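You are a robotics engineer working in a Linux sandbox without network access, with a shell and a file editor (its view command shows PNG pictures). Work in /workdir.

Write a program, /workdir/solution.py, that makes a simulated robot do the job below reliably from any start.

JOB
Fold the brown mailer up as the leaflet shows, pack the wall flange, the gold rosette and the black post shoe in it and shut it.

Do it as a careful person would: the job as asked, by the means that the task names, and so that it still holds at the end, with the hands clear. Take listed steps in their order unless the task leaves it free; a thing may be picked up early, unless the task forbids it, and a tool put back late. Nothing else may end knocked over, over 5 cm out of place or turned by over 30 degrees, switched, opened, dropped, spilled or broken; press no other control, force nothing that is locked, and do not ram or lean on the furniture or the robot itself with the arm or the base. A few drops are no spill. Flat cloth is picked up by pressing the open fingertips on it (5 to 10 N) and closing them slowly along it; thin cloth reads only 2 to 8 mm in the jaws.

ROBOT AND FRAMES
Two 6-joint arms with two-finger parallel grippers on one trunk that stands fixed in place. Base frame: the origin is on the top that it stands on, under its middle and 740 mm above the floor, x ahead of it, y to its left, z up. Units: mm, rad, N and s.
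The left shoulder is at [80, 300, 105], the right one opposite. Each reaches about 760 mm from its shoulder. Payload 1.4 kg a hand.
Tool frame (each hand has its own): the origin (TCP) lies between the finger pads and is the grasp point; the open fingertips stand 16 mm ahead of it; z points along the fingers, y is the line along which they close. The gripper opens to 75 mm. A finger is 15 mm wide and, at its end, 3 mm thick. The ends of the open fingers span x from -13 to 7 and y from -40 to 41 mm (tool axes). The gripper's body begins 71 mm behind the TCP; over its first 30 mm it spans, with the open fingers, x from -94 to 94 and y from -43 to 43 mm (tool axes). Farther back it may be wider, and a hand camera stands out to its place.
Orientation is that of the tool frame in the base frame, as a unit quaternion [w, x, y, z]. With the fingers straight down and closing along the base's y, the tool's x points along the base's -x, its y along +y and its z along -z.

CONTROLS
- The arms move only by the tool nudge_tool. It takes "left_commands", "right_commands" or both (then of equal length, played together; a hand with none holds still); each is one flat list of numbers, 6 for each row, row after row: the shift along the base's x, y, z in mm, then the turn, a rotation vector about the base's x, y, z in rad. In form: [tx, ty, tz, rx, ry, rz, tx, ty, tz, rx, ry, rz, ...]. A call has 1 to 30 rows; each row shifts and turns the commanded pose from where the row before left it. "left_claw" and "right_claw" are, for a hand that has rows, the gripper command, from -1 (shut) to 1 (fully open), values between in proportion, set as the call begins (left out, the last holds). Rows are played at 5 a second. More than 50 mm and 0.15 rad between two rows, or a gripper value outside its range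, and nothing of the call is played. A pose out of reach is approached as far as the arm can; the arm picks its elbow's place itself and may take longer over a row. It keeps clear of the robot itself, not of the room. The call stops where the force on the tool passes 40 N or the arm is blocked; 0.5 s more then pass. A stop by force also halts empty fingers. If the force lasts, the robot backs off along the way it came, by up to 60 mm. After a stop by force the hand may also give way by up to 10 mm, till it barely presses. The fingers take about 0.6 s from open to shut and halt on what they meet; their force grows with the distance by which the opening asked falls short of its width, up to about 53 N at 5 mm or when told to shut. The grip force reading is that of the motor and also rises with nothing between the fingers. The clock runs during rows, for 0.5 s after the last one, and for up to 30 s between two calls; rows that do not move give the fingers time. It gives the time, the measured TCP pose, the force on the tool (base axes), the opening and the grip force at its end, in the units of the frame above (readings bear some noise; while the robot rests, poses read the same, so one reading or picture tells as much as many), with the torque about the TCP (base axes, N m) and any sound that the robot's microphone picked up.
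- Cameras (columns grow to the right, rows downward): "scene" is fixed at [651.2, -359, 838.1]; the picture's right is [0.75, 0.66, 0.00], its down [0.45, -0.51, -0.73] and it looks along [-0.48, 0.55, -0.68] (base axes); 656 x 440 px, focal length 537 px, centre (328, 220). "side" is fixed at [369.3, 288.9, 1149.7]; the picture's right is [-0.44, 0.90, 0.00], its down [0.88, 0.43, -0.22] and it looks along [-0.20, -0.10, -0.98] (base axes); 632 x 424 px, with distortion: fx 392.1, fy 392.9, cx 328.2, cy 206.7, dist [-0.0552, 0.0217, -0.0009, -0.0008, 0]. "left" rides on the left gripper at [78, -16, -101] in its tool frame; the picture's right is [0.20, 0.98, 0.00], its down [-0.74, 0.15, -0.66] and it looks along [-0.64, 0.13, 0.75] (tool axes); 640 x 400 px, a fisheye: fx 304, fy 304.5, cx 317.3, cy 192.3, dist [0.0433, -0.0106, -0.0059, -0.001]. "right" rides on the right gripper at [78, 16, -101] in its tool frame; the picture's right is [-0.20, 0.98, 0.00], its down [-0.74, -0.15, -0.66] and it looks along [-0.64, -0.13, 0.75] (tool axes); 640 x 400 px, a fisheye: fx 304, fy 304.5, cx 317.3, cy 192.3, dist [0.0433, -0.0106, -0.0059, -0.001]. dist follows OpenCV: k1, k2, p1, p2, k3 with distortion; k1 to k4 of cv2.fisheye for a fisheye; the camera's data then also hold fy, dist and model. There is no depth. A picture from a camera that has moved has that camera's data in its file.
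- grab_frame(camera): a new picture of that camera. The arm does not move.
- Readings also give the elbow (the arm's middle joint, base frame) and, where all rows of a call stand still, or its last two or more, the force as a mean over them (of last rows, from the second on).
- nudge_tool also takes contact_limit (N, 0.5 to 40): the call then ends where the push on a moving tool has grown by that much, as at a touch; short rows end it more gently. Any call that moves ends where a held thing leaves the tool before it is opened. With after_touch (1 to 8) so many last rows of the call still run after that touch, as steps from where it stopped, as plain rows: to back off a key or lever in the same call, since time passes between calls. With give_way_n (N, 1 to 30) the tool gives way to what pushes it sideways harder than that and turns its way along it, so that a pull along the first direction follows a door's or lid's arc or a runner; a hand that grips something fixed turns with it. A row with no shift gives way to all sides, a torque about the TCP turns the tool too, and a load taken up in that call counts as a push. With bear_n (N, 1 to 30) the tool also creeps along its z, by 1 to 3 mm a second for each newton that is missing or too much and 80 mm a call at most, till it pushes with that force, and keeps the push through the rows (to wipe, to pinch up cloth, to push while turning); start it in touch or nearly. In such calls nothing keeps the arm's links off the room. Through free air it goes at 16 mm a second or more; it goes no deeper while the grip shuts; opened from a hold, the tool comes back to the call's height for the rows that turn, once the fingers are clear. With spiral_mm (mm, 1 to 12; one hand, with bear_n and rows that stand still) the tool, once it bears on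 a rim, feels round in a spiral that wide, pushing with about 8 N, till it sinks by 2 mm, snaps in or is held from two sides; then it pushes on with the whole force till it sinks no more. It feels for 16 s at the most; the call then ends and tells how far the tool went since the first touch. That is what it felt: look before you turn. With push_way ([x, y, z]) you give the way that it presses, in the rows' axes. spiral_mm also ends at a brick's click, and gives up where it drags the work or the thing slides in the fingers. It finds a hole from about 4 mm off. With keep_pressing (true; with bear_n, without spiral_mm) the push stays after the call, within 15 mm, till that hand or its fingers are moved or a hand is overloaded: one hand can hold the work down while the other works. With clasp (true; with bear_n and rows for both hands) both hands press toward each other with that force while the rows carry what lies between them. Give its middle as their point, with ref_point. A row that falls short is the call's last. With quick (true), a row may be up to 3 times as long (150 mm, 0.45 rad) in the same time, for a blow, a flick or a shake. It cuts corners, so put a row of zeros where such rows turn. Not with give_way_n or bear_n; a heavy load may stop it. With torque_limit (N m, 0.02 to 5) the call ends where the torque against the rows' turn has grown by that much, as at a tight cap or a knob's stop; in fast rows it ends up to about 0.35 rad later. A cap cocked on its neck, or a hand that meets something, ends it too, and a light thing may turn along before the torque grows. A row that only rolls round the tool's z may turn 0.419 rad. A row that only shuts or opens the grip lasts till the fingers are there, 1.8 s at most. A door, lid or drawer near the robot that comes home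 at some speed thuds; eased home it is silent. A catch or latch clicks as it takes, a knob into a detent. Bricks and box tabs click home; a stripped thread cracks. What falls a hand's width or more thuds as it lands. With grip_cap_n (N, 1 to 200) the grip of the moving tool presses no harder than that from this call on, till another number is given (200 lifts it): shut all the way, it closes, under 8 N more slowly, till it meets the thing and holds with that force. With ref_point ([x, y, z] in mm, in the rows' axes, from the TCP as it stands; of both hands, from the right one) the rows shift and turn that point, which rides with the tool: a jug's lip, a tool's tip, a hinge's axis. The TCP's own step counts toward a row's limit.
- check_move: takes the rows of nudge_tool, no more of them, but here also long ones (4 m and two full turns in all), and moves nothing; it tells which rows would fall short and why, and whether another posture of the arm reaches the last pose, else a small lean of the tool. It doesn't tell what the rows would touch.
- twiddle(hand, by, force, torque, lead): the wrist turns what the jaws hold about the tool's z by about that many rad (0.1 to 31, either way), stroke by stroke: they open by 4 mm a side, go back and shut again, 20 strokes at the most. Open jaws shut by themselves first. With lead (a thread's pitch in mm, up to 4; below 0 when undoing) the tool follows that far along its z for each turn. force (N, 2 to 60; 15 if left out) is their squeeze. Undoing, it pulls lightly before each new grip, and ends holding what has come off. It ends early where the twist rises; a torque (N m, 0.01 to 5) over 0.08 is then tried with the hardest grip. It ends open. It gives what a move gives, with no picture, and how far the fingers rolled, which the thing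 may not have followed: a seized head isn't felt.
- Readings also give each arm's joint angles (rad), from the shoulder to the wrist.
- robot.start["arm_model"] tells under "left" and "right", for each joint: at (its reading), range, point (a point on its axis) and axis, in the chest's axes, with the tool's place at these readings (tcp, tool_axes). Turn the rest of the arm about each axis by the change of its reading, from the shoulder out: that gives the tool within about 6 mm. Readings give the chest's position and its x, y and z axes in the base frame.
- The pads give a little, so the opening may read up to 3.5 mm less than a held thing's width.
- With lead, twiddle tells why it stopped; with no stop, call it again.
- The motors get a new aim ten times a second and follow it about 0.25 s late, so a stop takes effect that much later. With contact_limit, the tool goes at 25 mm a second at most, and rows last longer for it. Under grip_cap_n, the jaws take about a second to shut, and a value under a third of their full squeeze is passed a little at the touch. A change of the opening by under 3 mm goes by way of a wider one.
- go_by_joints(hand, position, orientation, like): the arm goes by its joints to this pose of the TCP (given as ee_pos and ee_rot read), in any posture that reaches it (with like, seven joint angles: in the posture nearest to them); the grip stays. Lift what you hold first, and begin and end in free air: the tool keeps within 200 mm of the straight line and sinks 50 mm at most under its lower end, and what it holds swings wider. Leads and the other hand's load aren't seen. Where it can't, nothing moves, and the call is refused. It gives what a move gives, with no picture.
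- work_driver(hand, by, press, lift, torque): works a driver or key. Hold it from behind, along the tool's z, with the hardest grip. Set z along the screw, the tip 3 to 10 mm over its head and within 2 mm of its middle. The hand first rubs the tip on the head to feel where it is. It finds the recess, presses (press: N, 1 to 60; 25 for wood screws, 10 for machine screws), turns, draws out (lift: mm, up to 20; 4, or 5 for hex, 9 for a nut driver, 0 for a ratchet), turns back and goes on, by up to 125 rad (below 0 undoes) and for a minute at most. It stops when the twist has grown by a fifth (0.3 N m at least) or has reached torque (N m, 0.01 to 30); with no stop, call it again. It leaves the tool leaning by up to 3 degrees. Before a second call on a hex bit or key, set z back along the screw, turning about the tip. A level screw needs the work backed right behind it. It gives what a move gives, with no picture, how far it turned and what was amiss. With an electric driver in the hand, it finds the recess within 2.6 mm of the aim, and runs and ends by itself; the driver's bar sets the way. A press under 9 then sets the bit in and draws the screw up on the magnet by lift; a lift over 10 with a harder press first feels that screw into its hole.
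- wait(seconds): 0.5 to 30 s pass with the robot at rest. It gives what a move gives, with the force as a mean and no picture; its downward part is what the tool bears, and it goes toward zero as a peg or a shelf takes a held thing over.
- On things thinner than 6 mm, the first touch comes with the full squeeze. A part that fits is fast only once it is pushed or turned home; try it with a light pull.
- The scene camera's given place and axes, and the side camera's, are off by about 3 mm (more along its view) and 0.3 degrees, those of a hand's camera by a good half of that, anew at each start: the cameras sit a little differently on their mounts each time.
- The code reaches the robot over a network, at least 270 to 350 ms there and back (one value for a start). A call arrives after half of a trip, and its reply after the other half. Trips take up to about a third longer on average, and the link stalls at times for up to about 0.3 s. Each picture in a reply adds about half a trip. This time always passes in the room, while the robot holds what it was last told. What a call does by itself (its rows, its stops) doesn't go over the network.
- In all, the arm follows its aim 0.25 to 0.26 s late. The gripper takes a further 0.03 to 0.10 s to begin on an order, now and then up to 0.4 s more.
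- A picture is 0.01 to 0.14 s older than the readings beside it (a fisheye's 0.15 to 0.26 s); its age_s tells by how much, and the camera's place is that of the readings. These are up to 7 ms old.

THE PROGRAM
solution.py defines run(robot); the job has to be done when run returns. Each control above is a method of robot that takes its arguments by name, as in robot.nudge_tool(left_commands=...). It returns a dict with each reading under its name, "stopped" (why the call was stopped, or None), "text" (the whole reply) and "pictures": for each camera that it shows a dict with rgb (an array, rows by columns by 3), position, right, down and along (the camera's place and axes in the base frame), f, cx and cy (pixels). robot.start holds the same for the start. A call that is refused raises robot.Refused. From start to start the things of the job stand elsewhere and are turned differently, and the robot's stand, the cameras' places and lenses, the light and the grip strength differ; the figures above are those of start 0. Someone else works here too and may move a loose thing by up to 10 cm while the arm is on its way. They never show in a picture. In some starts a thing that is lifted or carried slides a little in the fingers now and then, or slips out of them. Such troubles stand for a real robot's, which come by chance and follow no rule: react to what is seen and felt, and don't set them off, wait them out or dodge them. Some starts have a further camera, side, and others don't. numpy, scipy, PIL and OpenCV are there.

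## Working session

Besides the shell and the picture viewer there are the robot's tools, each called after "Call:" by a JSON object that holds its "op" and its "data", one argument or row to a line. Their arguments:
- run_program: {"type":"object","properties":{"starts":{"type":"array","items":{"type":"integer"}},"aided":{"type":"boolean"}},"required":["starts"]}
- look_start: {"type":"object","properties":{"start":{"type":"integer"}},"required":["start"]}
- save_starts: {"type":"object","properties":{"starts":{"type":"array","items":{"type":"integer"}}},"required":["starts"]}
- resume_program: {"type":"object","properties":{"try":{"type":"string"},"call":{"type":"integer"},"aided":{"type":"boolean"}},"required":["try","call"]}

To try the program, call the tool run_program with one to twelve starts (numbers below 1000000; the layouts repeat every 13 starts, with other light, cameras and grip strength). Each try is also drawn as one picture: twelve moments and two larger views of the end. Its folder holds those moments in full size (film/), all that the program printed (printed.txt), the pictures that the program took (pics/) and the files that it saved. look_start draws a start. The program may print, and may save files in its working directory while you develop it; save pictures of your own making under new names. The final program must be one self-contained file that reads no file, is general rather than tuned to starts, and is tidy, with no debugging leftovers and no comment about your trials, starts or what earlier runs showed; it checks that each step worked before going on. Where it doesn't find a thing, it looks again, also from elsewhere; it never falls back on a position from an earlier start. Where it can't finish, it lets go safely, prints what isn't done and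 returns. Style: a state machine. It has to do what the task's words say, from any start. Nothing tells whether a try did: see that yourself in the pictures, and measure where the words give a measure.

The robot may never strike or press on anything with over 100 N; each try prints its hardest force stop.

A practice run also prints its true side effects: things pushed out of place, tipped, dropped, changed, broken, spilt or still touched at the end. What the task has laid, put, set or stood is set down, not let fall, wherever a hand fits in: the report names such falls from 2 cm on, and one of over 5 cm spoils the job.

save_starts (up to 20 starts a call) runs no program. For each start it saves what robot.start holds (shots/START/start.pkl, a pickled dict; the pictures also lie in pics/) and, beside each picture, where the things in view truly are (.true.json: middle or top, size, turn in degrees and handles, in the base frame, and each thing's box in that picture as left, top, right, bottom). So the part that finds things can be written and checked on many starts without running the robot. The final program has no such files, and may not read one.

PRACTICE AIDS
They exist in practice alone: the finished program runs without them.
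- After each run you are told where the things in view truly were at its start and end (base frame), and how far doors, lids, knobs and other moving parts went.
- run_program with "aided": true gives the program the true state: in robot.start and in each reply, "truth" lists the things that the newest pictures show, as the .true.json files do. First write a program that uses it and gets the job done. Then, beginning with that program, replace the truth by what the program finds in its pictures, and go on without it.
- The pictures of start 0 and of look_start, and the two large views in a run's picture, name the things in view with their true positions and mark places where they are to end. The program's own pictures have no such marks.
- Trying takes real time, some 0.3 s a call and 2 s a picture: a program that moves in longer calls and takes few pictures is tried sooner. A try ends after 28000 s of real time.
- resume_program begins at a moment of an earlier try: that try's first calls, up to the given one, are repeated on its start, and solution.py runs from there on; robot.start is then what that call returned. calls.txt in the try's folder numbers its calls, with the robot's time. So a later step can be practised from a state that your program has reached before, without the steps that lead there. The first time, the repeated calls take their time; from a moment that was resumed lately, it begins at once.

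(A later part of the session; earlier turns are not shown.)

Call:
{"op": "run_program", "data": {
  "starts": [16908,16904,16900,16901,16902,16903,16906,16907,16909,16910,16911,16912]
}}

```text
start 16908: the program crashed; ended at 1008 s after 498 calls; force stops 0; side effects: none; picture: runs/087_start16908/film.png
truly, at the start (base frame, mm): brown mailer middle [136.0, 109.0, 2.0], turned -100.0 degrees; wall flange middle [252.0, -291.0, 24.0], turned -10.0 degrees; brown mailer inside top [140.0, 108.0, 3.0], turned -100.0 degrees; gold rosette middle [266.0, -207.0, 24.0], turned -10.0 degrees; black post shoe middle [281.0, -124.0, 23.0], turned -10.0 degrees; brown mailer left lid wing middle [334.0, 190.0, 2.0], turned to 0.0 degrees (shut 90.0, open 0.0); order board middle [266.0, -207.0, 8.0], turned -10.0 degrees; brown mailer left back ear middle [245.0, 212.0, 2.0], turned to 0.0 degrees (shut 90.0, open 0.0); leaflet middle [538.0, 112.0, 133.0], turned -87.0 degrees; brown mailer left inner wall middle [171.0, 317.0, 2.0], turned to 0.0 degrees (shut 90.0, open 0.0); brown mailer tuck flap middle [401.0, 64.0, 2.0], turned to -0.0 degrees (shut 90.0, open 0.0); brown mailer lid middle [316.0, 79.0, 2.0], turned to -0.0 degrees (shut 90.0, open 0.0); brown mailer left wall top middle [165.0, 279.0, 2.0], turned to 0.0 degrees (shut 90.0, open 0.0); brown mailer left outer wall middle [158.0, 241.0, 2.0], turned to -0.0 degrees (shut 90.0, open 0.0); brown mailer back wall middle [227.0, 94.0, 2.0], turned to -0.0 degrees (shut 90.0, open 0.0); brown mailer right lid wing middle [297.0, -33.0, 2.0], turned to 0.0 degrees (shut 90.0, open 0.0)
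truly, at the end (base frame, mm): brown mailer middle [191.0, 89.0, 2.0], turned -33.0 degrees; wall flange middle [252.0, -291.0, 24.0], turned -10.0 degrees; brown mailer inside top [193.0, 93.0, 3.0], turned -33.0 degrees; gold rosette middle [267.0, -207.0, 24.0], turned -10.0 degrees; black post shoe middle [281.0, -124.0, 23.0], turned -10.0 degrees; brown mailer right back ear middle [320.0, 113.0, 27.0], turned to 89.5 degrees (shut 90.0, open 0.0); brown mailer back wall middle [241.0, 166.0, 2.0], turned to -0.0 degrees (shut 90.0, open 0.0); brown mailer lid middle [290.0, 242.0, 2.0], turned to -0.0 degrees (shut 90.0, open 0.0); brown mailer right lid wing middle [385.0, 180.0, 2.0], turned to 0.5 degrees (shut 90.0, open 0.0); brown mailer left back ear middle [151.0, 223.0, 24.0], turned to 63.1 degrees (shut 90.0, open 0.0); brown mailer front wall middle [160.0, 43.0, 37.0], turned to 91.7 degrees (shut 90.0, open 0.0); brown mailer right outer wall middle [303.0, 16.0, 2.0], turned to 0.1 degrees (shut 90.0, open 0.0); brown mailer tuck flap middle [338.0, 315.0, 2.0], turned to 0.1 degrees (shut 90.0, open 0.0); brown mailer left lid wing middle [195.0, 304.0, 2.0], turned to 0.8 degrees (shut 90.0, open 0.0); brown mailer right front ear middle [253.0, -31.0, 36.0], turned to -25.8 degrees (shut 90.0, open 0.0); brown mailer right wall top middle [336.0, -5.0, 2.0], turned to -0.0 degrees (shut 90.0, open 0.0)
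truly, parts that move: brown mailer left lid wing turns from 90 (shut) to 0 (open) degrees: 0 at the start, 0 to 0.8 on the way, 0.8 at the end; brown mailer left back ear turns from 90 (shut) to 0 (open) degrees: 0 at the start, 0 to 152.3 on the way, 63.1 at the end; brown mailer left inner wall turns from 90 (shut) to 0 (open) degrees: 0 at the start, -0.1 to 0 on the way, 0 at the end; brown mailer tuck flap turns from 90 (shut) to 0 (open) degrees: -0 at the start, -0 to 0.1 on the way, 0.1 at the end; brown mailer lid turns from 90 (shut) to 0 (open) degrees: -0 at the start, -0.5 to 0.4 on the way, -0 at the end; brown mailer left wall top turns from 90 (shut) to 0 (open) degrees: 0 at the start, -0.1 to 0.1 on the way, 0.1 at the end; brown mailer left outer wall turns from 90 (shut) to 0 (open) degrees: -0 at the start, -0.1 to 0.7 on the way, 0.3 at the end; brown mailer back wall turns from 90 (shut) to 0 (open) degrees: -0 at the start, -1 to 4.4 on the way, -0 at the end
up the front wall and the back ears: a move was stopped
  265 s  prise up the front wall
  274 s  setback in folding up the front wall and the back ears: the stroke is out of reach
  280 s  prise up the front wall
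  308 s  setback in folding up the front wall and the back ears: a move was stopped
  317 s  slide the mailer
  346 s  prise up the front wall
  372 s  setback in folding up the front wall and the back ears: a move was stopped
  382 s  slide the mailer
  416 s  slide the mailer
  440 s  fold the front wall
  476 s  fold the front wall
  507 s  fold the front wall
  545 s  slide the mailer
  587 s  prise up the back ear
  629 s  slide the mailer
  655 s  fold the back ear
  689 s  slide the mailer
  716 s  fold the back ear
  725 s  setback in folding up the front wall and the back ears: the arm was stopped on its way
  733 s  slide the mailer
  758 s  fold the back ear
  770 s  setback in folding up the front wall and the back ears: the stroke is out of reach
  780 s  slide the mailer
  805 s  slide the mailer
  829 s  fold the back ear
  863 s  slide the mailer
  921 s  slide the mailer
  948 s  slide the mailer
  973 s  fold the front wall
Traceback (most recent call last):
  File "solution.py", line 2690, in run
    Job(robot).run()
    ~~~~~~~~~~~~~~^^
  File "solution.py", line 2491, in run
    self.advance()
    ~~~~~~~~~~~~^^
  File "solution.py", line 2504, in advance
    self.state = getattr(self, self.state.name.lower())()
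                 ~~~~~~~~~~~~~~~~~~~~~~~~~~~~~~~~~~~~~~^^
  File "solution.py", line 2524, in flaps
    return self.work_on(flap_steps(self.world), State.BACK_WALL)
           ~~~~~~~~~~~~^^^^^^^^^^^^^^^^^^^^^^^^^^^^^^^^^^^^^^^^^
  File "solution.py", line 2607, in work_on
    step, ways, legs = self.body.planner.choose(steps, slide=self.slides < 3)
                       ~~~~~~~~~~~~~~~~~~~~~~~~^^^^^^^^^^^^^^^^^^^^^^^^^^^^^^
  File "solution.py", line 1119, in choose
    return self.choose(steps, slide, 1) if best[1] is None and floor.holds and stride > 1 else best[1:]
           ~~~~~~~~~~~^^^^^^^^^^^^^^^^^
  File "solution.py", line 1103, in choose
    effort = effort + onward[key]
             ~~~~~~~^~~~~~~~~~~~~
ValueError: operands could not be broadcast together with shapes (19,40,60) (10,20,30)

start 16904: the program ran to its end; ended at 1710 s after 811 calls; force stops 1, the hardest at 45 N; side effects: none; picture: runs/087_start16904/film.png
truly, at the start (base frame, mm): brown mailer middle [144.0, 111.0, 2.0], turned 84.0 degrees; wall flange middle [46.0, 523.0, 24.0], turned -33.0 degrees; brown mailer inside top [140.0, 112.0, 3.0], turned 84.0 degrees; gold rosette middle [93.0, 594.0, 24.0], turned -33.0 degrees; black post shoe middle [140.0, 664.0, 23.0], turned -33.0 degrees; brown mailer right front ear middle [247.0, 221.0, 2.0], turned to -0.0 degrees (shut 90.0, open 0.0); brown mailer right inner wall middle [166.0, 321.0, 2.0], turned to 0.0 degrees (shut 90.0, open 0.0); brown mailer right wall top middle [162.0, 283.0, 2.0], turned to 0.0 degrees (shut 90.0, open 0.0); brown mailer right outer wall middle [158.0, 245.0, 2.0], turned to -0.0 degrees (shut 90.0, open 0.0); brown mailer front wall middle [235.0, 102.0, 2.0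], turned to 0.0 degrees (shut 90.0, open 0.0); brown mailer left front ear middle [221.0, -18.0, 2.0], turned to -0.0 degrees (shut 90.0, open 0.0); brown mailer right back ear middle [66.0, 241.0, 2.0], turned to 0.0 degrees (shut 90.0, open 0.0); brown mailer left inner wall middle [121.0, -98.0, 2.0], turned to 0.0 degrees (shut 90.0, open 0.0); brown mailer left wall top middle [125.0, -60.0, 2.0], turned to 0.0 degrees (shut 90.0, open 0.0); brown mailer left outer wall middle [130.0, -22.0, 2.0], turned to -0.0 degrees (shut 90.0, open 0.0); brown mailer back wall middle [52.0, 121.0, 2.0], turned to -0.0 degrees (shut 90.0, open 0.0)
truly, at the end (base frame, mm): order board middle [93.0, 594.0, 8.0], turned -34.0 degrees; brown mailer left wall top middle [196.0, 84.0, 73.0], turned to 86.0 degrees (shut 90.0, open 0.0); brown mailer right wall top middle [172.0, -105.0, 73.0], turned to 83.9 degrees (shut 90.0, open 0.0); brown mailer left outer wall middle [196.0, 87.0, 37.0], turned to 89.6 degrees (shut 90.0, open 0.0); brown mailer left inner wall middle [195.0, 81.0, 38.0], turned to 94.4 degrees (shut 90.0, open 0.0); brown mailer right outer wall middle [172.0, -108.0, 37.0], turned to 89.6 degrees (shut 90.0, open 0.0); brown mailer left lid wing middle [200.0, 76.0, 44.0], turned to 88.2 degrees (shut 90.0, open 0.0); brown mailer left front ear middle [162.0, 88.0, 38.0], turned to 89.5 degrees (shut 90.0, open 0.0); brown mailer right inner wall middle [172.0, -101.0, 38.0], turned to 95.5 degrees (shut 90.0, open 0.0); brown mailer right front ear middle [138.0, -101.0, 38.0], turned to 89.5 degrees (shut 90.0, open 0.0)
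truly, parts that move: brown mailer right front ear turns from 90 (shut) to 0 (open) degrees: -0 at the start, -48.9 to 148.9 on the way, 89.5 at the end; brown mailer right inner wall turns from 90 (shut) to 0 (open) degrees: 0 at the start, 0 to 112.3 on the way, 95.5 at the end; brown mailer right wall top turns from 90 (shut) to 0 (open) degrees: 0 at the start, -0.7 to 89.3 on the way, 83.9 at the end; brown mailer right outer wall turns from 90 (shut) to 0 (open) degrees: -0 at the start, -2.2 to 90.4 on the way, 89.6 at the end; brown mailer front wall turns from 90 (shut) to 0 (open) degrees: 0 at the start, 0 to 153.8 on the way, 85.5 at the end; brown mailer left front ear turns from 90 (shut) to 0 (open) degrees: -0 at the start, -48.9 to 149.9 on the way, 89.5 at the end; brown mailer right back ear turns from 90 (shut) to 0 (open) degrees: 0 at the start, 0 to 153.3 on the way, 89.5 at the end; brown mailer left inner wall turns from 90 (shut) to 0 (open) degrees: 0 at the start, 0 to 109.3 on the way, 94.4 at the end
   64 s  prise up the front wall
  112 s  fold the front wall
  149 s  slide the mailer
  188 s  fold the front wall
  226 s  slide the mailer
  263 s  prise up the back ear
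  308 s  fold the back ear
  348 s  prise up the back ear
  404 s  fold the back ear
  446 s  fold the back ear
  485 s  fold the back ear
  526 s  raise the back wall
  597 s  slide the mailer
  630 s  fold in a front ear
  684 s  fold in a front ear
  735 s  prise up the side flap
  775 s  fold in a front ear
  829 s  fold in a front ear
  878 s  prise up the side flap
  920 s  roll in a side wall
 1016 s  roll in a side wall
 1097 s  pack the wall flange
 1142 s  pack the gold rosette
 1181 s  pack the black post shoe
 1224 s  fold the tuck flap
 1287 s  slide the mailer
 1328 s  fold the wing
 1385 s  slide the mailer
 1416 s  fold the wing
 1476 s  overbend a wing
 1520 s  overbend a wing
 1571 s  bring the wings in
 1616 s  tuck the flap in
The mailer is folded, packed and shut.

start 16900: the program ran to its end; ended at 1829 s after 844 calls; force stops 1, the hardest at 40 N; side effects: none; picture: runs/087_start16900/film.png
truly, at the start (base frame, mm): brown mailer middle [130.0, 130.0, 2.0], turned 99.0 degrees; wall flange middle [129.0, 461.0, 24.0], turned 5.0 degrees; brown mailer inside top [126.0, 130.0, 3.0], turned 99.0 degrees; gold rosette middle [122.0, 546.0, 24.0], turned 5.0 degrees; black post shoe middle [115.0, 631.0, 23.0], turned 5.0 degrees; brown mailer right front ear middle [200.0, 264.0, 2.0], turned to -0.0 degrees (shut 90.0, open 0.0); brown mailer front wall middle [221.0, 145.0, 2.0], turned to 0.0 degrees (shut 90.0, open 0.0); brown mailer right outer wall middle [108.0, 262.0, 2.0], turned to -0.0 degrees (shut 90.0, open 0.0); brown mailer right wall top middle [102.0, 301.0, 2.0], turned to 0.0 degrees (shut 90.0, open 0.0); brown mailer right inner wall middle [96.0, 339.0, 2.0], turned to 0.0 degrees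 (shut 90.0, open 0.0); brown mailer left front ear middle [239.0, 27.0, 2.0], turned to -0.0 degrees (shut 90.0, open 0.0); brown mailer left inner wall middle [165.0, -78.0, 2.0], turned to 0.0 degrees (shut 90.0, open 0.0); brown mailer left wall top middle [159.0, -40.0, 2.0], turned to 0.0 degrees (shut 90.0, open 0.0); order board middle [122.0, 546.0, 8.0], turned 5.0 degrees; brown mailer right back ear middle [21.0, 234.0, 2.0], turned to 0.0 degrees (shut 90.0, open 0.0); brown mailer left outer wall middle [152.0, -2.0, 2.0], turned to -0.0 degrees (shut 90.0, open 0.0)
truly, at the end (base frame, mm): order board middle [122.0, 546.0, 8.0], turned 5.0 degrees; brown mailer right wall top middle [232.0, -106.0, 73.0], turned to 84.4 degrees (shut 90.0, open 0.0); brown mailer right outer wall middle [233.0, -109.0, 37.0], turned to 89.7 degrees (shut 90.0, open 0.0); brown mailer right front ear middle [200.0, -113.0, 37.0], turned to 89.5 degrees (shut 90.0, open 0.0); brown mailer right inner wall middle [232.0, -103.0, 38.0], turned to 95.6 degrees (shut 90.0, open 0.0); brown mailer right lid wing middle [233.0, -98.0, 44.0], turned to 88.5 degrees (shut 90.0, open 0.0); brown mailer left wall top middle [190.0, 79.0, 73.0], turned to 81.5 degrees (shut 90.0, open 0.0); brown mailer left outer wall middle [189.0, 83.0, 37.0], turned to 89.7 degrees (shut 90.0, open 0.0); brown mailer left inner wall middle [191.0, 76.0, 39.0], turned to 97.9 degrees (shut 90.0, open 0.0); brown mailer left lid wing middle [194.0, 72.0, 44.0], turned to 89.2 degrees (shut 90.0, open 0.0); brown mailer lid middle [212.0, -13.0, 70.0], turned to 92.2 degrees (shut 90.0, open 0.0)
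truly, parts that move: brown mailer right front ear turns from 90 (shut) to 0 (open) degrees: -0 at the start, -41.1 to 149.4 on the way, 89.5 at the end; brown mailer front wall turns from 90 (shut) to 0 (open) degrees: 0 at the start, 0 to 151.8 on the way, 87.2 at the end; brown mailer right outer wall turns from 90 (shut) to 0 (open) degrees: -0 at the start, -3.6 to 90.4 on the way, 89.7 at the end; brown mailer right wall top turns from 90 (shut) to 0 (open) degrees: 0 at the start, -0.8 to 88.8 on the way, 84.4 at the end; brown mailer right inner wall turns from 90 (shut) to 0 (open) degrees: 0 at the start, 0 to 110.1 on the way, 95.6 at the end; brown mailer left front ear turns from 90 (shut) to 0 (open) degrees: -0 at the start, -41.1 to 149.4 on the way, 89.5 at the end; brown mailer left inner wall turns from 90 (shut) to 0 (open) degrees: 0 at the start, -0.2 to 140.1 on the way, 97.9 at the end; brown mailer left wall top turns from 90 (shut) to 0 (open) degrees: 0 at the start, -0.7 to 88.2 on the way, 81.5 at the end
   70 s  prise up the front wall
  113 s  fold the front wall
  153 s  slide the mailer
  191 s  fold the front wall
  229 s  slide the mailer
  265 s  slide the mailer
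  301 s  prise up the back ear
  349 s  fold the back ear
  388 s  fold the back ear
  431 s  prise up the back ear
  488 s  prise up the back ear
  536 s  fold the back ear
  575 s  fold the back ear
  623 s  raise the back wall
  692 s  slide the mailer
  720 s  fold in a front ear
  778 s  fold in a front ear
  830 s  fold in a front ear
  882 s  fold in a front ear
  936 s  prise up the side flap
  977 s  prise up the side flap
 1020 s  roll in a side wall
 1092 s  roll in a side wall
 1158 s  pack the wall flange
 1205 s  pack the gold rosette
 1250 s  pack the black post shoe
 1297 s  fold the tuck flap
 1364 s  slide the mailer
 1400 s  fold the wing
 1460 s  slide the mailer
 1499 s  slide the mailer
 1526 s  fold the wing
 1560 s  setback in folding the tuck flap and the wings: a move was stopped
 1576 s  overbend a wing
 1632 s  overbend a wing
 1686 s  bring the wings in
 1730 s  tuck the flap in
The mailer is folded, packed and shut.

start 16901: the program ran to its end; ended at 1683 s after 781 calls; force stops 1, the hardest at 40 N; side effects: none; picture: runs/087_start16901/film.png
truly, at the start (base frame, mm): brown mailer middle [143.0, 98.0, 2.0], turned 81.0 degrees; wall flange middle [67.0, 484.0, 24.0], turned 4.0 degrees; brown mailer inside top [139.0, 99.0, 3.0], turned 81.0 degrees; gold rosette middle [61.0, 569.0, 24.0], turned 4.0 degrees; black post shoe middle [55.0, 654.0, 23.0], turned 4.0 degrees; brown mailer right front ear middle [251.0, 203.0, 2.0], turned to -0.0 degrees (shut 90.0, open 0.0); brown mailer right inner wall middle [175.0, 307.0, 2.0], turned to 0.0 degrees (shut 90.0, open 0.0); brown mailer right wall top middle [169.0, 269.0, 2.0], turned to 0.0 degrees (shut 90.0, open 0.0); brown mailer right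 outer wall middle [163.0, 230.0, 2.0], turned to -0.0 degrees (shut 90.0, open 0.0); brown mailer front wall middle [233.0, 84.0, 2.0], turned to 0.0 degrees (shut 90.0, open 0.0); brown mailer left front ear middle [214.0, -34.0, 2.0], turned to -0.0 degrees (shut 90.0, open 0.0); brown mailer right back ear middle [71.0, 230.0, 2.0], turned to 0.0 degrees (shut 90.0, open 0.0); brown mailer left inner wall middle [111.0, -111.0, 2.0], turned to 0.0 degrees (shut 90.0, open 0.0); brown mailer left wall top middle [117.0, -73.0, 2.0], turned to 0.0 degrees (shut 90.0, open 0.0); brown mailer left outer wall middle [123.0, -34.0, 2.0], turned to -0.0 degrees (shut 90.0, open 0.0); brown mailer back wall middle [52.0, 112.0, 2.0], turned to -0.0 degrees (shut 90.0, open 0.0)
truly, at the end (base frame, mm): order board middle [61.0, 569.0, 8.0], turned 4.0 degrees; brown mailer left wall top middle [205.0, 99.0, 73.0], turned to 84.5 degrees (shut 90.0, open 0.0); brown mailer left outer wall middle [205.0, 103.0, 37.0], turned to 89.6 degrees (shut 90.0, open 0.0); brown mailer right wall top middle [219.0, -91.0, 73.0], turned to 87.2 degrees (shut 90.0, open 0.0); brown mailer left lid wing middle [212.0, 92.0, 44.0], turned to 89.2 degrees (shut 90.0, open 0.0); brown mailer left inner wall middle [206.0, 95.0, 38.0], turned to 94.9 degrees (shut 90.0, open 0.0); brown mailer right outer wall middle [219.0, -94.0, 37.0], turned to 89.6 degrees (shut 90.0, open 0.0); brown mailer right inner wall middle [219.0, -87.0, 38.0], turned to 92.4 degrees (shut 90.0, open 0.0); brown mailer back wall middle [270.0, 8.0, 37.0], turned to 87.7 degrees (shut 90.0, open 0.0); brown mailer lid middle [216.0, 5.0, 70.0], turned to 94.7 degrees (shut 90.0, open 0.0)
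truly, parts that move: brown mailer right front ear turns from 90 (shut) to 0 (open) degrees: -0 at the start, -45.4 to 150 on the way, 89.5 at the end; brown mailer right inner wall turns from 90 (shut) to 0 (open) degrees: 0 at the start, 0 to 108 on the way, 92.4 at the end; brown mailer right wall top turns from 90 (shut) to 0 (open) degrees: 0 at the start, -0.7 to 89.2 on the way, 87.2 at the end; brown mailer right outer wall turns from 90 (shut) to 0 (open) degrees: -0 at the start, -0.9 to 90.3 on the way, 89.6 at the end; brown mailer front wall turns from 90 (shut) to 0 (open) degrees: 0 at the start, 0 to 152.9 on the way, 87 at the end; brown mailer left front ear turns from 90 (shut) to 0 (open) degrees: -0 at the start, -45.4 to 149.4 on the way, 89.5 at the end; brown mailer right back ear turns from 90 (shut) to 0 (open) degrees: 0 at the start, 0 to 152.2 on the way, 89.5 at the end; brown mailer left inner wall turns from 90 (shut) to 0 (open) degrees: 0 at the start, -0.1 to 109.8 on the way, 94.9 at the end
   68 s  prise up the front wall
  118 s  fold the front wall
  157 s  slide the mailer
  197 s  fold the front wall
  234 s  prise up the back ear
  255 s  setback in folding up the front wall and the back ears: a move was stopped
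  264 s  slide the mailer
  304 s  prise up the back ear
  350 s  fold the back ear
  389 s  prise up the back ear
  431 s  fold the back ear
  474 s  fold the back ear
  514 s  fold the back ear
  564 s  raise the back wall
  636 s  slide the mailer
  665 s  fold in a front ear
  719 s  fold in a front ear
  772 s  fold in a front ear
  829 s  fold in a front ear
  881 s  prise up the side flap
  922 s  prise up the side flap
  966 s  roll in a side wall
 1059 s  roll in a side wall
 1126 s  pack the wall flange
 1175 s  pack the gold rosette
 1215 s  pack the black post shoe
 1256 s  fold the tuck flap
 1315 s  fold the wing
 1354 s  setback in folding the tuck flap and the wings: a move was stopped
 1371 s  fold the wing
 1441 s  overbend a wing
 1492 s  overbend a wing
 1542 s  bring the wings in
 1586 s  tuck the flap in
The mailer is folded, packed and shut.

start 16902: the program ran to its end; ended at 1822 s after 896 calls; force stops 0; side effects: none; picture: runs/087_start16902/film.png
truly, at the start (base frame, mm): brown mailer middle [150.0, 129.0, 2.0], turned 65.0 degrees; wall flange middle [201.0, 671.0, 24.0], turned 158.0 degrees; brown mailer inside top [146.0, 130.0, 3.0], turned 65.0 degrees; gold rosette middle [169.0, 593.0, 24.0], turned 158.0 degrees; black post shoe middle [137.0, 514.0, 23.0], turned 158.0 degrees; brown mailer right front ear middle [282.0, 200.0, 2.0], turned to -0.0 degrees (shut 90.0, open 0.0); brown mailer right inner wall middle [238.0, 321.0, 2.0], turned to 0.0 degrees (shut 90.0, open 0.0); brown mailer right wall top middle [222.0, 286.0, 2.0], turned to 0.0 degrees (shut 90.0, open 0.0); brown mailer right outer wall middle [206.0, 250.0, 2.0], turned to -0.0 degrees (shut 90.0, open 0.0); brown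 mailer front wall middle [233.0, 90.0, 2.0], turned to 0.0 degrees (shut 90.0, open 0.0); brown mailer right back ear middle [117.0, 276.0, 2.0], turned to 0.0 degrees (shut 90.0, open 0.0); brown mailer left front ear middle [182.0, -18.0, 2.0], turned to -0.0 degrees (shut 90.0, open 0.0); brown mailer back wall middle [66.0, 167.0, 2.0], turned to -0.0 degrees (shut 90.0, open 0.0); brown mailer right lid wing middle [31.0, 307.0, 2.0], turned to 0.0 degrees (shut 90.0, open 0.0); order board middle [169.0, 593.0, 8.0], turned 158.0 degrees; brown mailer left inner wall middle [62.0, -63.0, 2.0], turned to 0.0 degrees (shut 90.0, open 0.0)
truly, at the end (base frame, mm): order board middle [169.0, 593.0, 8.0], turned 158.0 degrees; brown mailer right wall top middle [218.0, -103.0, 73.0], turned to 84.4 degrees (shut 90.0, open 0.0); brown mailer right outer wall middle [219.0, -106.0, 37.0], turned to 89.6 degrees (shut 90.0, open 0.0); brown mailer right inner wall middle [217.0, -99.0, 38.0], turned to 95.3 degrees (shut 90.0, open 0.0); brown mailer left wall top middle [165.0, 80.0, 73.0], turned to 83.9 degrees (shut 90.0, open 0.0); brown mailer left outer wall middle [164.0, 83.0, 37.0], turned to 89.6 degrees (shut 90.0, open 0.0); brown mailer left inner wall middle [166.0, 76.0, 38.0], turned to 95.5 degrees (shut 90.0, open 0.0); brown mailer left lid wing middle [168.0, 73.0, 44.0], turned to 89.2 degrees (shut 90.0, open 0.0)
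truly, parts that move: brown mailer right front ear turns from 90 (shut) to 0 (open) degrees: -0 at the start, -47.7 to 149.4 on the way, 89.5 at the end; brown mailer right inner wall turns from 90 (shut) to 0 (open) degrees: 0 at the start, -0.1 to 109.3 on the way, 95.3 at the end; brown mailer right wall top turns from 90 (shut) to 0 (open) degrees: 0 at the start, -0.8 to 98.1 on the way, 84.4 at the end; brown mailer right outer wall turns from 90 (shut) to 0 (open) degrees: -0 at the start, -0.2 to 90.4 on the way, 89.6 at the end; brown mailer front wall turns from 90 (shut) to 0 (open) degrees: 0 at the start, 0 to 153.5 on the way, 87.4 at the end; brown mailer right back ear turns from 90 (shut) to 0 (open) degrees: 0 at the start, 0 to 151.6 on the way, 89.5 at the end; brown mailer left front ear turns from 90 (shut) to 0 (open) degrees: -0 at the start, -47.6 to 149.3 on the way, 89.5 at the end; brown mailer back wall turns from 90 (shut) to 0 (open) degrees: -0 at the start, -0.3 to 92.4 on the way, 91.1 at the end
   62 s  prise up the front wall
  110 s  fold the front wall
  144 s  slide the mailer
  191 s  fold the front wall
  229 s  slide the mailer
  265 s  slide the mailer
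  296 s  prise up the back ear
  336 s  fold the back ear
  376 s  fold the back ear
  417 s  slide the mailer
  450 s  slide the mailer
  476 s  prise up the back ear
  517 s  fold the back ear
  554 s  fold the back ear
  594 s  raise the back wall
  658 s  slide the mailer
  692 s  fold in a front ear
  745 s  fold in a front ear
  794 s  prise up the side flap
  835 s  fold in a front ear
  887 s  fold in a front ear
  935 s  prise up the side flap
  973 s  roll in a side wall
 1069 s  setback in rolling in the side walls: the tabs did not click home
 1087 s  roll in a side wall
 1146 s  roll in a side wall
 1210 s  pack the wall flange
 1258 s  pack the gold rosette
 1297 s  pack the black post shoe
 1334 s  fold the tuck flap
 1394 s  slide the mailer
 1428 s  fold the wing
 1483 s  slide the mailer
 1516 s  fold the wing
 1573 s  overbend a wing
 1617 s  overbend a wing
 1668 s  bring the wings in
 1718 s  tuck the flap in
The mailer is folded, packed and shut.

start 16903: the program ran to its end; ended at 1591 s after 760 calls; force stops 0; side effects: none; picture: runs/087_start16903/film.png
truly, at the start (base frame, mm): brown mailer middle [183.0, 190.0, 2.0], turned 95.0 degrees; wall flange middle [3.0, 491.0, 24.0], turned -4.0 degrees; brown mailer inside top [179.0, 190.0, 3.0], turned 95.0 degrees; gold rosette middle [9.0, 576.0, 24.0], turned -4.0 degrees; black post shoe middle [15.0, 661.0, 23.0], turned -4.0 degrees; brown mailer right front ear middle [263.0, 317.0, 2.0], turned to -0.0 degrees (shut 90.0, open 0.0); brown mailer front wall middle [274.0, 198.0, 2.0], turned to 0.0 degrees (shut 90.0, open 0.0); brown mailer right outer wall middle [172.0, 324.0, 2.0], turned to -0.0 degrees (shut 90.0, open 0.0); brown mailer right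 wall top middle [169.0, 362.0, 2.0], turned to 0.0 degrees (shut 90.0, open 0.0); brown mailer left front ear middle [283.0, 78.0, 2.0], turned to -0.0 degrees (shut 90.0, open 0.0); brown mailer right inner wall middle [166.0, 400.0, 2.0], turned to 0.0 degrees (shut 90.0, open 0.0); brown mailer left outer wall middle [194.0, 56.0, 2.0], turned to -0.0 degrees (shut 90.0, open 0.0); brown mailer right back ear middle [83.0, 302.0, 2.0], turned to 0.0 degrees (shut 90.0, open 0.0); brown mailer back wall middle [91.0, 182.0, 2.0], turned to -0.0 degrees (shut 90.0, open 0.0); brown mailer left inner wall middle [200.0, -20.0, 2.0], turned to 0.0 degrees (shut 90.0, open 0.0); brown mailer left wall top middle [197.0, 18.0, 2.0], turned to 0.0 degrees (shut 90.0, open 0.0)
truly, at the end (base frame, mm): brown mailer right wall top middle [223.0, -104.0, 73.0], turned to 84.6 degrees (shut 90.0, open 0.0); brown mailer right outer wall middle [223.0, -107.0, 37.0], turned to 89.6 degrees (shut 90.0, open 0.0); brown mailer right inner wall middle [223.0, -100.0, 38.0], turned to 94.8 degrees (shut 90.0, open 0.0); brown mailer right lid wing middle [225.0, -96.0, 44.0], turned to 89.2 degrees (shut 90.0, open 0.0); order board middle [9.0, 576.0, 8.0], turned -4.0 degrees; brown mailer right front ear middle [190.0, -104.0, 37.0], turned to 89.5 degrees (shut 90.0, open 0.0); brown mailer left wall top middle [220.0, 86.0, 73.0], turned to 85.9 degrees (shut 90.0, open 0.0); brown mailer left outer wall middle [220.0, 90.0, 37.0], turned to 89.6 degrees (shut 90.0, open 0.0); brown mailer left inner wall middle [220.0, 83.0, 38.0], turned to 94.0 degrees (shut 90.0, open 0.0); brown mailer left lid wing middle [223.0, 79.0, 44.0], turned to 88.6 degrees (shut 90.0,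 open 0.0); brown mailer left front ear middle [187.0, 86.0, 37.0], turned to 89.5 degrees (shut 90.0, open 0.0); brown mailer lid middle [223.0, -9.0, 70.0], turned to 92.0 degrees (shut 90.0, open 0.0); brown mailer back wall middle [278.0, -8.0, 37.0], turned to 90.4 degrees (shut 90.0, open 0.0)
truly, parts that move: brown mailer right front ear turns from 90 (shut) to 0 (open) degrees: -0 at the start, -50.2 to 149 on the way, 89.5 at the end; brown mailer front wall turns from 90 (shut) to 0 (open) degrees: 0 at the start, 0 to 154.2 on the way, 87.8 at the end; brown mailer right outer wall turns from 90 (shut) to 0 (open) degrees: -0 at the start, -1.4 to 90.4 on the way, 89.6 at the end; brown mailer right wall top turns from 90 (shut) to 0 (open) degrees: 0 at the start, -0.5 to 88.5 on the way, 84.6 at the end; brown mailer left front ear turns from 90 (shut) to 0 (open) degrees: -0 at the start, -50.2 to 149.8 on the way, 89.5 at the end; brown mailer right inner wall turns from 90 (shut) to 0 (open) degrees: 0 at the start, 0 to 109 on the way, 94.8 at the end; brown mailer left outer wall turns from 90 (shut) to 0 (open) degrees: -0 at the start, -5.3 to 90.3 on the way, 89.6 at the end; brown mailer right back ear turns from 90 (shut) to 0 (open) degrees: 0 at the start, 0 to 152.5 on the way, 89.5 at the end
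   70 s  prise up the front wall
  112 s  fold the front wall
  151 s  slide the mailer
  189 s  fold the front wall
  236 s  slide the mailer
  273 s  prise up the back ear
  319 s  fold the back ear
  359 s  slide the mailer
  402 s  prise up the back ear
  444 s  fold the back ear
  482 s  fold the back ear
  522 s  raise the back wall
  589 s  slide the mailer
  619 s  fold in a front ear
  673 s  fold in a front ear
  723 s  fold in a front ear
  775 s  fold in a front ear
  824 s  prise up the side flap
  866 s  prise up the side flap
  902 s  roll in a side wall
  973 s  roll in a side wall
 1038 s  pack the wall flange
 1086 s  pack the gold rosette
 1125 s  pack the black post shoe
 1168 s  fold the tuck flap
 1230 s  fold the wing
 1293 s  fold the wing
 1356 s  overbend a wing
 1405 s  overbend a wing
 1452 s  bring the wings in
 1493 s  tuck the flap in
The mailer is folded, packed and shut.

start 16906: the program ran to its end; ended at 1787 s after 823 calls; force stops 2, the hardest at 42 N; side effects: none; picture: runs/087_start16906/film.png
truly, at the start (base frame, mm): brown mailer middle [136.0, 138.0, 2.0], turned 83.0 degrees; wall flange middle [20.0, 682.0, 24.0], turned -149.0 degrees; brown mailer inside top [132.0, 138.0, 3.0], turned 83.0 degrees; gold rosette middle [63.0, 609.0, 24.0], turned -149.0 degrees; black post shoe middle [106.0, 536.0, 23.0], turned -149.0 degrees; brown mailer right front ear middle [240.0, 246.0, 2.0], turned to -0.0 degrees (shut 90.0, open 0.0); brown mailer front wall middle [227.0, 127.0, 2.0], turned to 0.0 degrees (shut 90.0, open 0.0); brown mailer right wall top middle [157.0, 309.0, 2.0], turned to 0.0 degrees (shut 90.0, open 0.0); brown mailer right inner wall middle [161.0, 347.0, 2.0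], turned to 0.0 degrees (shut 90.0, open 0.0); brown mailer right outer wall middle [152.0, 271.0, 2.0], turned to -0.0 degrees (shut 90.0, open 0.0); brown mailer right back ear middle [60.0, 268.0, 2.0], turned to 0.0 degrees (shut 90.0, open 0.0); brown mailer left front ear middle [212.0, 8.0, 2.0], turned to -0.0 degrees (shut 90.0, open 0.0); brown mailer left inner wall middle [111.0, -72.0, 2.0], turned to 0.0 degrees (shut 90.0, open 0.0); brown mailer back wall middle [45.0, 149.0, 2.0], turned to -0.0 degrees (shut 90.0, open 0.0); brown mailer left wall top middle [115.0, -34.0, 2.0], turned to 0.0 degrees (shut 90.0, open 0.0); brown mailer left outer wall middle [120.0, 5.0, 2.0], turned to -0.0 degrees (shut 90.0, open 0.0)
truly, at the end (base frame, mm): order board middle [63.0, 609.0, 8.0], turned -149.0 degrees; brown mailer left wall top middle [216.0, 102.0, 73.0], turned to 85.6 degrees (shut 90.0, open 0.0); brown mailer right wall top middle [212.0, -88.0, 73.0], turned to 85.5 degrees (shut 90.0, open 0.0); brown mailer left outer wall middle [216.0, 106.0, 37.0], turned to 89.6 degrees (shut 90.0, open 0.0); brown mailer right outer wall middle [212.0, -91.0, 37.0], turned to 89.6 degrees (shut 90.0, open 0.0); brown mailer left inner wall middle [216.0, 99.0, 38.0], turned to 93.8 degrees (shut 90.0, open 0.0); brown mailer left lid wing middle [221.0, 94.0, 44.0], turned to 89.2 degrees (shut 90.0, open 0.0); brown mailer right inner wall middle [212.0, -84.0, 38.0], turned to 94.0 degrees (shut 90.0, open 0.0); brown mailer right lid wing middle [217.0, -80.0, 44.0], turned to 89.1 degrees (shut 90.0, open 0.0); brown mailer right front ear middle [177.0, -87.0, 38.0], turned to 89.5 degrees (shut 90.0, open 0.0)
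truly, parts that move: brown mailer right front ear turns from 90 (shut) to 0 (open) degrees: -0 at the start, -45.6 to 149.5 on the way, 89.5 at the end; brown mailer front wall turns from 90 (shut) to 0 (open) degrees: 0 at the start, 0 to 152.9 on the way, 85.1 at the end; brown mailer right wall top turns from 90 (shut) to 0 (open) degrees: 0 at the start, -1.4 to 98.6 on the way, 85.5 at the end; brown mailer right inner wall turns from 90 (shut) to 0 (open) degrees: 0 at the start, 0 to 109.6 on the way, 94 at the end; brown mailer right outer wall turns from 90 (shut) to 0 (open) degrees: -0 at the start, -2.2 to 90.3 on the way, 89.6 at the end; brown mailer right back ear turns from 90 (shut) to 0 (open) degrees: 0 at the start, 0 to 152.7 on the way, 89.6 at the end; brown mailer left front ear turns from 90 (shut) to 0 (open) degrees: -0 at the start, -45.6 to 149.6 on the way, 89.5 at the end; brown mailer left inner wall turns from 90 (shut) to 0 (open) degrees: 0 at the start, -0.1 to 110.5 on the way, 93.8 at the end
   65 s  prise up the front wall
  115 s  fold the front wall
  155 s  slide the mailer
  194 s  fold the front wall
  232 s  prise up the back ear
  280 s  slide the mailer
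  317 s  fold the back ear
  359 s  fold the back ear
  407 s  slide the mailer
  438 s  prise up the back ear
  494 s  fold the back ear
  531 s  fold the back ear
  574 s  raise the back wall
  644 s  slide the mailer
  674 s  fold in a front ear
  726 s  fold in a front ear
  778 s  fold in a front ear
  834 s  fold in a front ear
  885 s  prise up the side flap
  926 s  prise up the side flap
  963 s  prise up the side flap
 1003 s  roll in a side wall
 1101 s  roll in a side wall
 1170 s  slide the mailer
 1201 s  pack the wall flange
 1250 s  pack the gold rosette
 1292 s  pack the black post shoe
 1335 s  fold the tuck flap
 1398 s  fold the wing
 1462 s  fold the wing
 1529 s  overbend a wing
 1580 s  overbend a wing
 1631 s  bring the wings in
 1677 s  tuck the flap in
The mailer is folded, packed and shut.

start 16907: the program ran to its end; ended at 141 s after 75 calls; force stops 0; side effects: none; picture: runs/087_start16907/film.png
truly, at the start (base frame, mm): brown mailer middle [115.0, -113.0, 2.0], turned -91.0 degrees; wall flange middle [179.0, -419.0, 24.0], turned -167.0 degrees; brown mailer inside top [119.0, -113.0, 3.0], turned -91.0 degrees; gold rosette middle [199.0, -502.0, 24.0], turned -167.0 degrees; black post shoe middle [218.0, -584.0, 23.0], turned -167.0 degrees; brown mailer right lid wing middle [295.0, -230.0, 2.0], turned to 0.0 degrees (shut 90.0, open 0.0); brown mailer tuck flap middle [384.0, -118.0, 2.0], turned to -0.0 degrees (shut 90.0, open 0.0); leaflet middle [532.0, -117.0, 133.0], turned -90.0 degrees; brown mailer right back ear middle [203.0, -235.0, 2.0], turned to 0.0 degrees (shut 90.0, open 0.0); brown mailer lid middle [297.0, -116.0, 2.0], turned to -0.0 degrees (shut 90.0, open 0.0); brown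 mailer back wall middle [207.0, -114.0, 2.0], turned to -0.0 degrees (shut 90.0, open 0.0); order board middle [199.0, -502.0, 8.0], turned -167.0 degrees; brown mailer right wall top middle [111.0, -285.0, 2.0], turned to 0.0 degrees (shut 90.0, open 0.0); brown mailer right inner wall middle [111.0, -324.0, 2.0], turned to 0.0 degrees (shut 90.0, open 0.0); brown mailer right outer wall middle [112.0, -247.0, 2.0], turned to -0.0 degrees (shut 90.0, open 0.0); brown mailer left lid wing middle [299.0, -3.0, 2.0], turned to 0.0 degrees (shut 90.0, open 0.0)
truly, at the end (base frame, mm): brown mailer middle [115.0, -113.0, 2.0], turned -91.0 degrees; wall flange middle [179.0, -419.0, 24.0], turned -167.0 degrees; brown mailer inside top [119.0, -113.0, 3.0], turned -91.0 degrees; gold rosette middle [199.0, -502.0, 24.0], turned -167.0 degrees; black post shoe middle [218.0, -584.0, 23.0], turned -167.0 degrees; order board middle [199.0, -502.0, 8.0], turned -167.0 degrees; brown mailer right lid wing middle [295.0, -230.0, 2.0], turned to 0.0 degrees (shut 90.0, open 0.0); brown mailer right back ear middle [203.0, -235.0, 2.0], turned to 0.0 degrees (shut 90.0, open 0.0); brown mailer right inner wall middle [111.0, -324.0, 2.0], turned to 0.0 degrees (shut 90.0, open 0.0); brown mailer right wall top middle [111.0, -285.0, 2.0], turned to 0.0 degrees (shut 90.0, open 0.0); brown mailer right outer wall middle [112.0, -247.0, 2.0], turned to -0.0 degrees (shut 90.0, open 0.0); brown mailer lid middle [297.0, -116.0, 2.0], turned to -0.0 degrees (shut 90.0, open 0.0); brown mailer tuck flap middle [384.0, -118.0, 2.0], turned to -0.0 degrees (shut 90.0, open 0.0); brown mailer back wall middle [207.0, -114.0, 2.0], turned to -0.0 degrees (shut 90.0, open 0.0);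 leaflet middle [532.0, -117.0, 133.0], turned -90.0 degrees; brown mailer right front ear middle [22.0, -231.0, 2.0], turned to -0.0 degrees (shut 90.0, open 0.0)
truly, parts that move: brown mailer right lid wing turns from 90 (shut) to 0 (open) degrees: 0 at the start, 0 to 0 on the way, 0 at the end; brown mailer tuck flap turns from 90 (shut) to 0 (open) degrees: -0 at the start, -0 to -0 on the way, -0 at the end; brown mailer right back ear turns from 90 (shut) to 0 (open) degrees: 0 at the start, 0 to 0 on the way, 0 at the end; brown mailer lid turns from 90 (shut) to 0 (open) degrees: -0 at the start, -0 to -0 on the way, -0 at the end; brown mailer back wall turns from 90 (shut) to 0 (open) degrees: -0 at the start, -0 to -0 on the way, -0 at the end; brown mailer right wall top turns from 90 (shut) to 0 (open) degrees: 0 at the start, 0 to 0 on the way, 0 at the end; brown mailer right inner wall turns from 90 (shut) to 0 (open) degrees: 0 at the start, 0 to 0 on the way, 0 at the end; brown mailer right outer wall turns from 90 (shut) to 0 (open) degrees: -0 at the start, -0 to -0 on the way, -0 at the end
Stopped: not to be found: the gold rosette, the black post shoe, the wall flange. Not done: finding the parts; folding up the front wall and the back ears; raising the back wall; sliding the mailer to where both hands reach it; folding in the front ears; rolling in the side walls; packing the parts; folding the tuck flap and the wings; bringing the wings in; shutting the lid; checking that the mailer stays shut

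start 16909: the program ran to its end; ended at 1824 s after 858 calls; force stops 1, the hardest at 46 N; side effects: none; picture: runs/087_start16909/film.png
truly, at the start (base frame, mm): brown mailer middle [184.0, 225.0, 2.0], turned 94.0 degrees; wall flange middle [43.0, 577.0, 24.0], turned -95.0 degrees; brown mailer inside top [180.0, 224.0, 3.0], turned 94.0 degrees; gold rosette middle [128.0, 570.0, 24.0], turned -95.0 degrees; black post shoe middle [213.0, 563.0, 23.0], turned -95.0 degrees; brown mailer front wall middle [276.0, 230.0, 2.0], turned to -0.0 degrees (shut 90.0, open 0.0); brown mailer right front ear middle [267.0, 350.0, 2.0], turned to -0.0 degrees (shut 90.0, open 0.0); brown mailer left front ear middle [282.0, 110.0, 2.0], turned to -0.0 degrees (shut 90.0, open 0.0); brown mailer right outer wall middle [176.0, 358.0, 2.0], turned to 0.0 degrees (shut 90.0, open 0.0); brown mailer right wall top middle [173.0, 397.0, 2.0], turned to 0.0 degrees (shut 90.0, open 0.0); brown mailer right inner wall middle [171.0, 435.0, 2.0], turned to 0.0 degrees (shut 90.0, open 0.0); brown mailer left outer wall middle [192.0, 91.0, 2.0], turned to -0.0 degrees (shut 90.0, open 0.0); brown mailer right back ear middle [86.0, 339.0, 2.0], turned to 0.0 degrees (shut 90.0, open 0.0); brown mailer back wall middle [92.0, 219.0, 2.0], turned to 0.0 degrees (shut 90.0, open 0.0); brown mailer left wall top middle [195.0, 52.0, 2.0], turned to 0.0 degrees (shut 90.0, open 0.0); brown mailer left inner wall middle [197.0, 14.0, 2.0], turned to 0.0 degrees (shut 90.0, open 0.0)
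truly, at the end (base frame, mm): order board middle [128.0, 570.0, 8.0], turned -95.0 degrees; brown mailer left wall top middle [229.0, 100.0, 73.0], turned to 84.6 degrees (shut 90.0, open 0.0); brown mailer right wall top middle [223.0, -91.0, 73.0], turned to 85.4 degrees (shut 90.0, open 0.0); brown mailer left outer wall middle [229.0, 103.0, 37.0], turned to 89.6 degrees (shut 90.0, open 0.0); brown mailer right outer wall middle [222.0, -94.0, 37.0], turned to 89.6 degrees (shut 90.0, open 0.0); brown mailer left inner wall middle [228.0, 96.0, 38.0], turned to 94.8 degrees (shut 90.0, open 0.0); brown mailer left lid wing middle [232.0, 92.0, 44.0], turned to 89.2 degrees (shut 90.0, open 0.0); brown mailer right inner wall middle [223.0, -87.0, 38.0], turned to 94.0 degrees (shut 90.0, open 0.0); brown mailer right lid wing middle [226.0, -83.0, 44.0], turned to 89.2 degrees (shut 90.0, open 0.0)
truly, parts that move: brown mailer front wall turns from 90 (shut) to 0 (open) degrees: -0 at the start, -0 to 154.5 on the way, 89 at the end; brown mailer right front ear turns from 90 (shut) to 0 (open) degrees: -0 at the start, -51.3 to 149.6 on the way, 89.5 at the end; brown mailer left front ear turns from 90 (shut) to 0 (open) degrees: -0 at the start, -51.3 to 150.1 on the way, 89.5 at the end; brown mailer right outer wall turns from 90 (shut) to 0 (open) degrees: 0 at the start, -2 to 90.4 on the way, 89.6 at the end; brown mailer right wall top turns from 90 (shut) to 0 (open) degrees: 0 at the start, -1 to 89.9 on the way, 85.4 at the end; brown mailer right inner wall turns from 90 (shut) to 0 (open) degrees: 0 at the start, -0.1 to 108.9 on the way, 94 at the end; brown mailer left outer wall turns from 90 (shut) to 0 (open) degrees: -0 at the start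, -1 to 90.4 on the way, 89.6 at the end; brown mailer right back ear turns from 90 (shut) to 0 (open) degrees: 0 at the start, 0 to 152.4 on the way, 89.5 at the end
   64 s  prise up the front wall
  104 s  fold the front wall
  142 s  slide the mailer
  185 s  fold the front wall
  224 s  slide the mailer
  265 s  prise up the back ear
  313 s  prise up the back ear
  370 s  fold the back ear
  409 s  fold the back ear
  448 s  fold the back ear
  498 s  fold the back ear
  537 s  raise the back wall
  608 s  slide the mailer
  639 s  fold in a front ear
  691 s  fold in a front ear
  740 s  slide the mailer
  776 s  fold in a front ear
  828 s  fold in a front ear
  879 s  prise up the side flap
  919 s  slide the mailer
  952 s  prise up the side flap
  996 s  slide the mailer
 1034 s  roll in a side wall
 1129 s  slide the mailer
 1163 s  roll in a side wall
 1223 s  slide the mailer
 1238 s  setback in sliding the mailer to where both hands reach it: a fingertip has landed on the card's edge
 1248 s  slide the mailer
 1270 s  pack the wall flange
 1313 s  pack the gold rosette
 1355 s  pack the black post shoe
 1397 s  fold the tuck flap
 1460 s  fold the wing
 1518 s  fold the wing
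 1580 s  overbend a wing
 1631 s  overbend a wing
 1680 s  bring the wings in
 1722 s  tuck the flap in
The mailer is folded, packed and shut.

start 16910: the program ran to its end; ended at 1614 s after 784 calls; force stops 0; side effects: none; picture: runs/087_start16910/film.png
truly, at the start (base frame, mm): brown mailer middle [169.0, 93.0, 2.0], turned 106.0 degrees; wall flange middle [182.0, 586.0, 24.0], turned 173.0 degrees; brown mailer inside top [165.0, 92.0, 3.0], turned 106.0 degrees; gold rosette middle [171.0, 502.0, 24.0], turned 173.0 degrees; black post shoe middle [161.0, 417.0, 23.0], turned 173.0 degrees; brown mailer right front ear middle [223.0, 234.0, 2.0], turned to -0.0 degrees (shut 90.0, open 0.0); brown mailer front wall middle [257.0, 119.0, 2.0], turned to 0.0 degrees (shut 90.0, open 0.0); brown mailer left inner wall middle [227.0, -109.0, 2.0], turned to 0.0 degrees (shut 90.0, open 0.0); brown mailer right outer wall middle [132.0, 222.0, 2.0], turned to -0.0 degrees (shut 90.0, open 0.0); brown mailer right wall top middle [121.0, 260.0, 2.0], turned to 0.0 degrees (shut 90.0, open 0.0); brown mailer right inner wall middle [111.0, 296.0, 2.0], turned to 0.0 degrees (shut 90.0, open 0.0); brown mailer left wall top middle [216.0, -73.0, 2.0], turned to 0.0 degrees (shut 90.0, open 0.0); order board middle [171.0, 502.0, 8.0], turned 173.0 degrees; brown mailer left front ear middle [289.0, 3.0, 2.0], turned to -0.0 degrees (shut 90.0, open 0.0); brown mailer left outer wall middle [205.0, -35.0, 2.0], turned to -0.0 degrees (shut 90.0, open 0.0); brown mailer right back ear middle [48.0, 184.0, 2.0], turned to 0.0 degrees (shut 90.0, open 0.0)
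truly, at the end (base frame, mm): order board middle [172.0, 503.0, 8.0], turned 173.0 degrees; brown mailer right wall top middle [222.0, -92.0, 73.0], turned to 84.8 degrees (shut 90.0, open 0.0); brown mailer right outer wall middle [223.0, -95.0, 37.0], turned to 89.6 degrees (shut 90.0, open 0.0); brown mailer left back ear middle [209.0, 101.0, 36.0], turned to 89.5 degrees (shut 90.0, open 0.0); brown mailer right inner wall middle [221.0, -88.0, 38.0], turned to 94.6 degrees (shut 90.0, open 0.0); brown mailer left wall top middle [177.0, 93.0, 73.0], turned to 85.5 degrees (shut 90.0, open 0.0); brown mailer right lid wing middle [225.0, -83.0, 44.0], turned to 89.2 degrees (shut 90.0, open 0.0); brown mailer left outer wall middle [176.0, 96.0, 37.0], turned to 89.6 degrees (shut 90.0, open 0.0); brown mailer left lid wing middle [184.0, 87.0, 44.0], turned to 89.2 degrees (shut 90.0, open 0.0); brown mailer left inner wall middle [178.0, 89.0, 38.0], turned to 93.9 degrees (shut 90.0, open 0.0); brown mailer back wall middle [255.0, 14.0, 37.0], turned to 88.3 degrees (shut 90.0, open 0.0)
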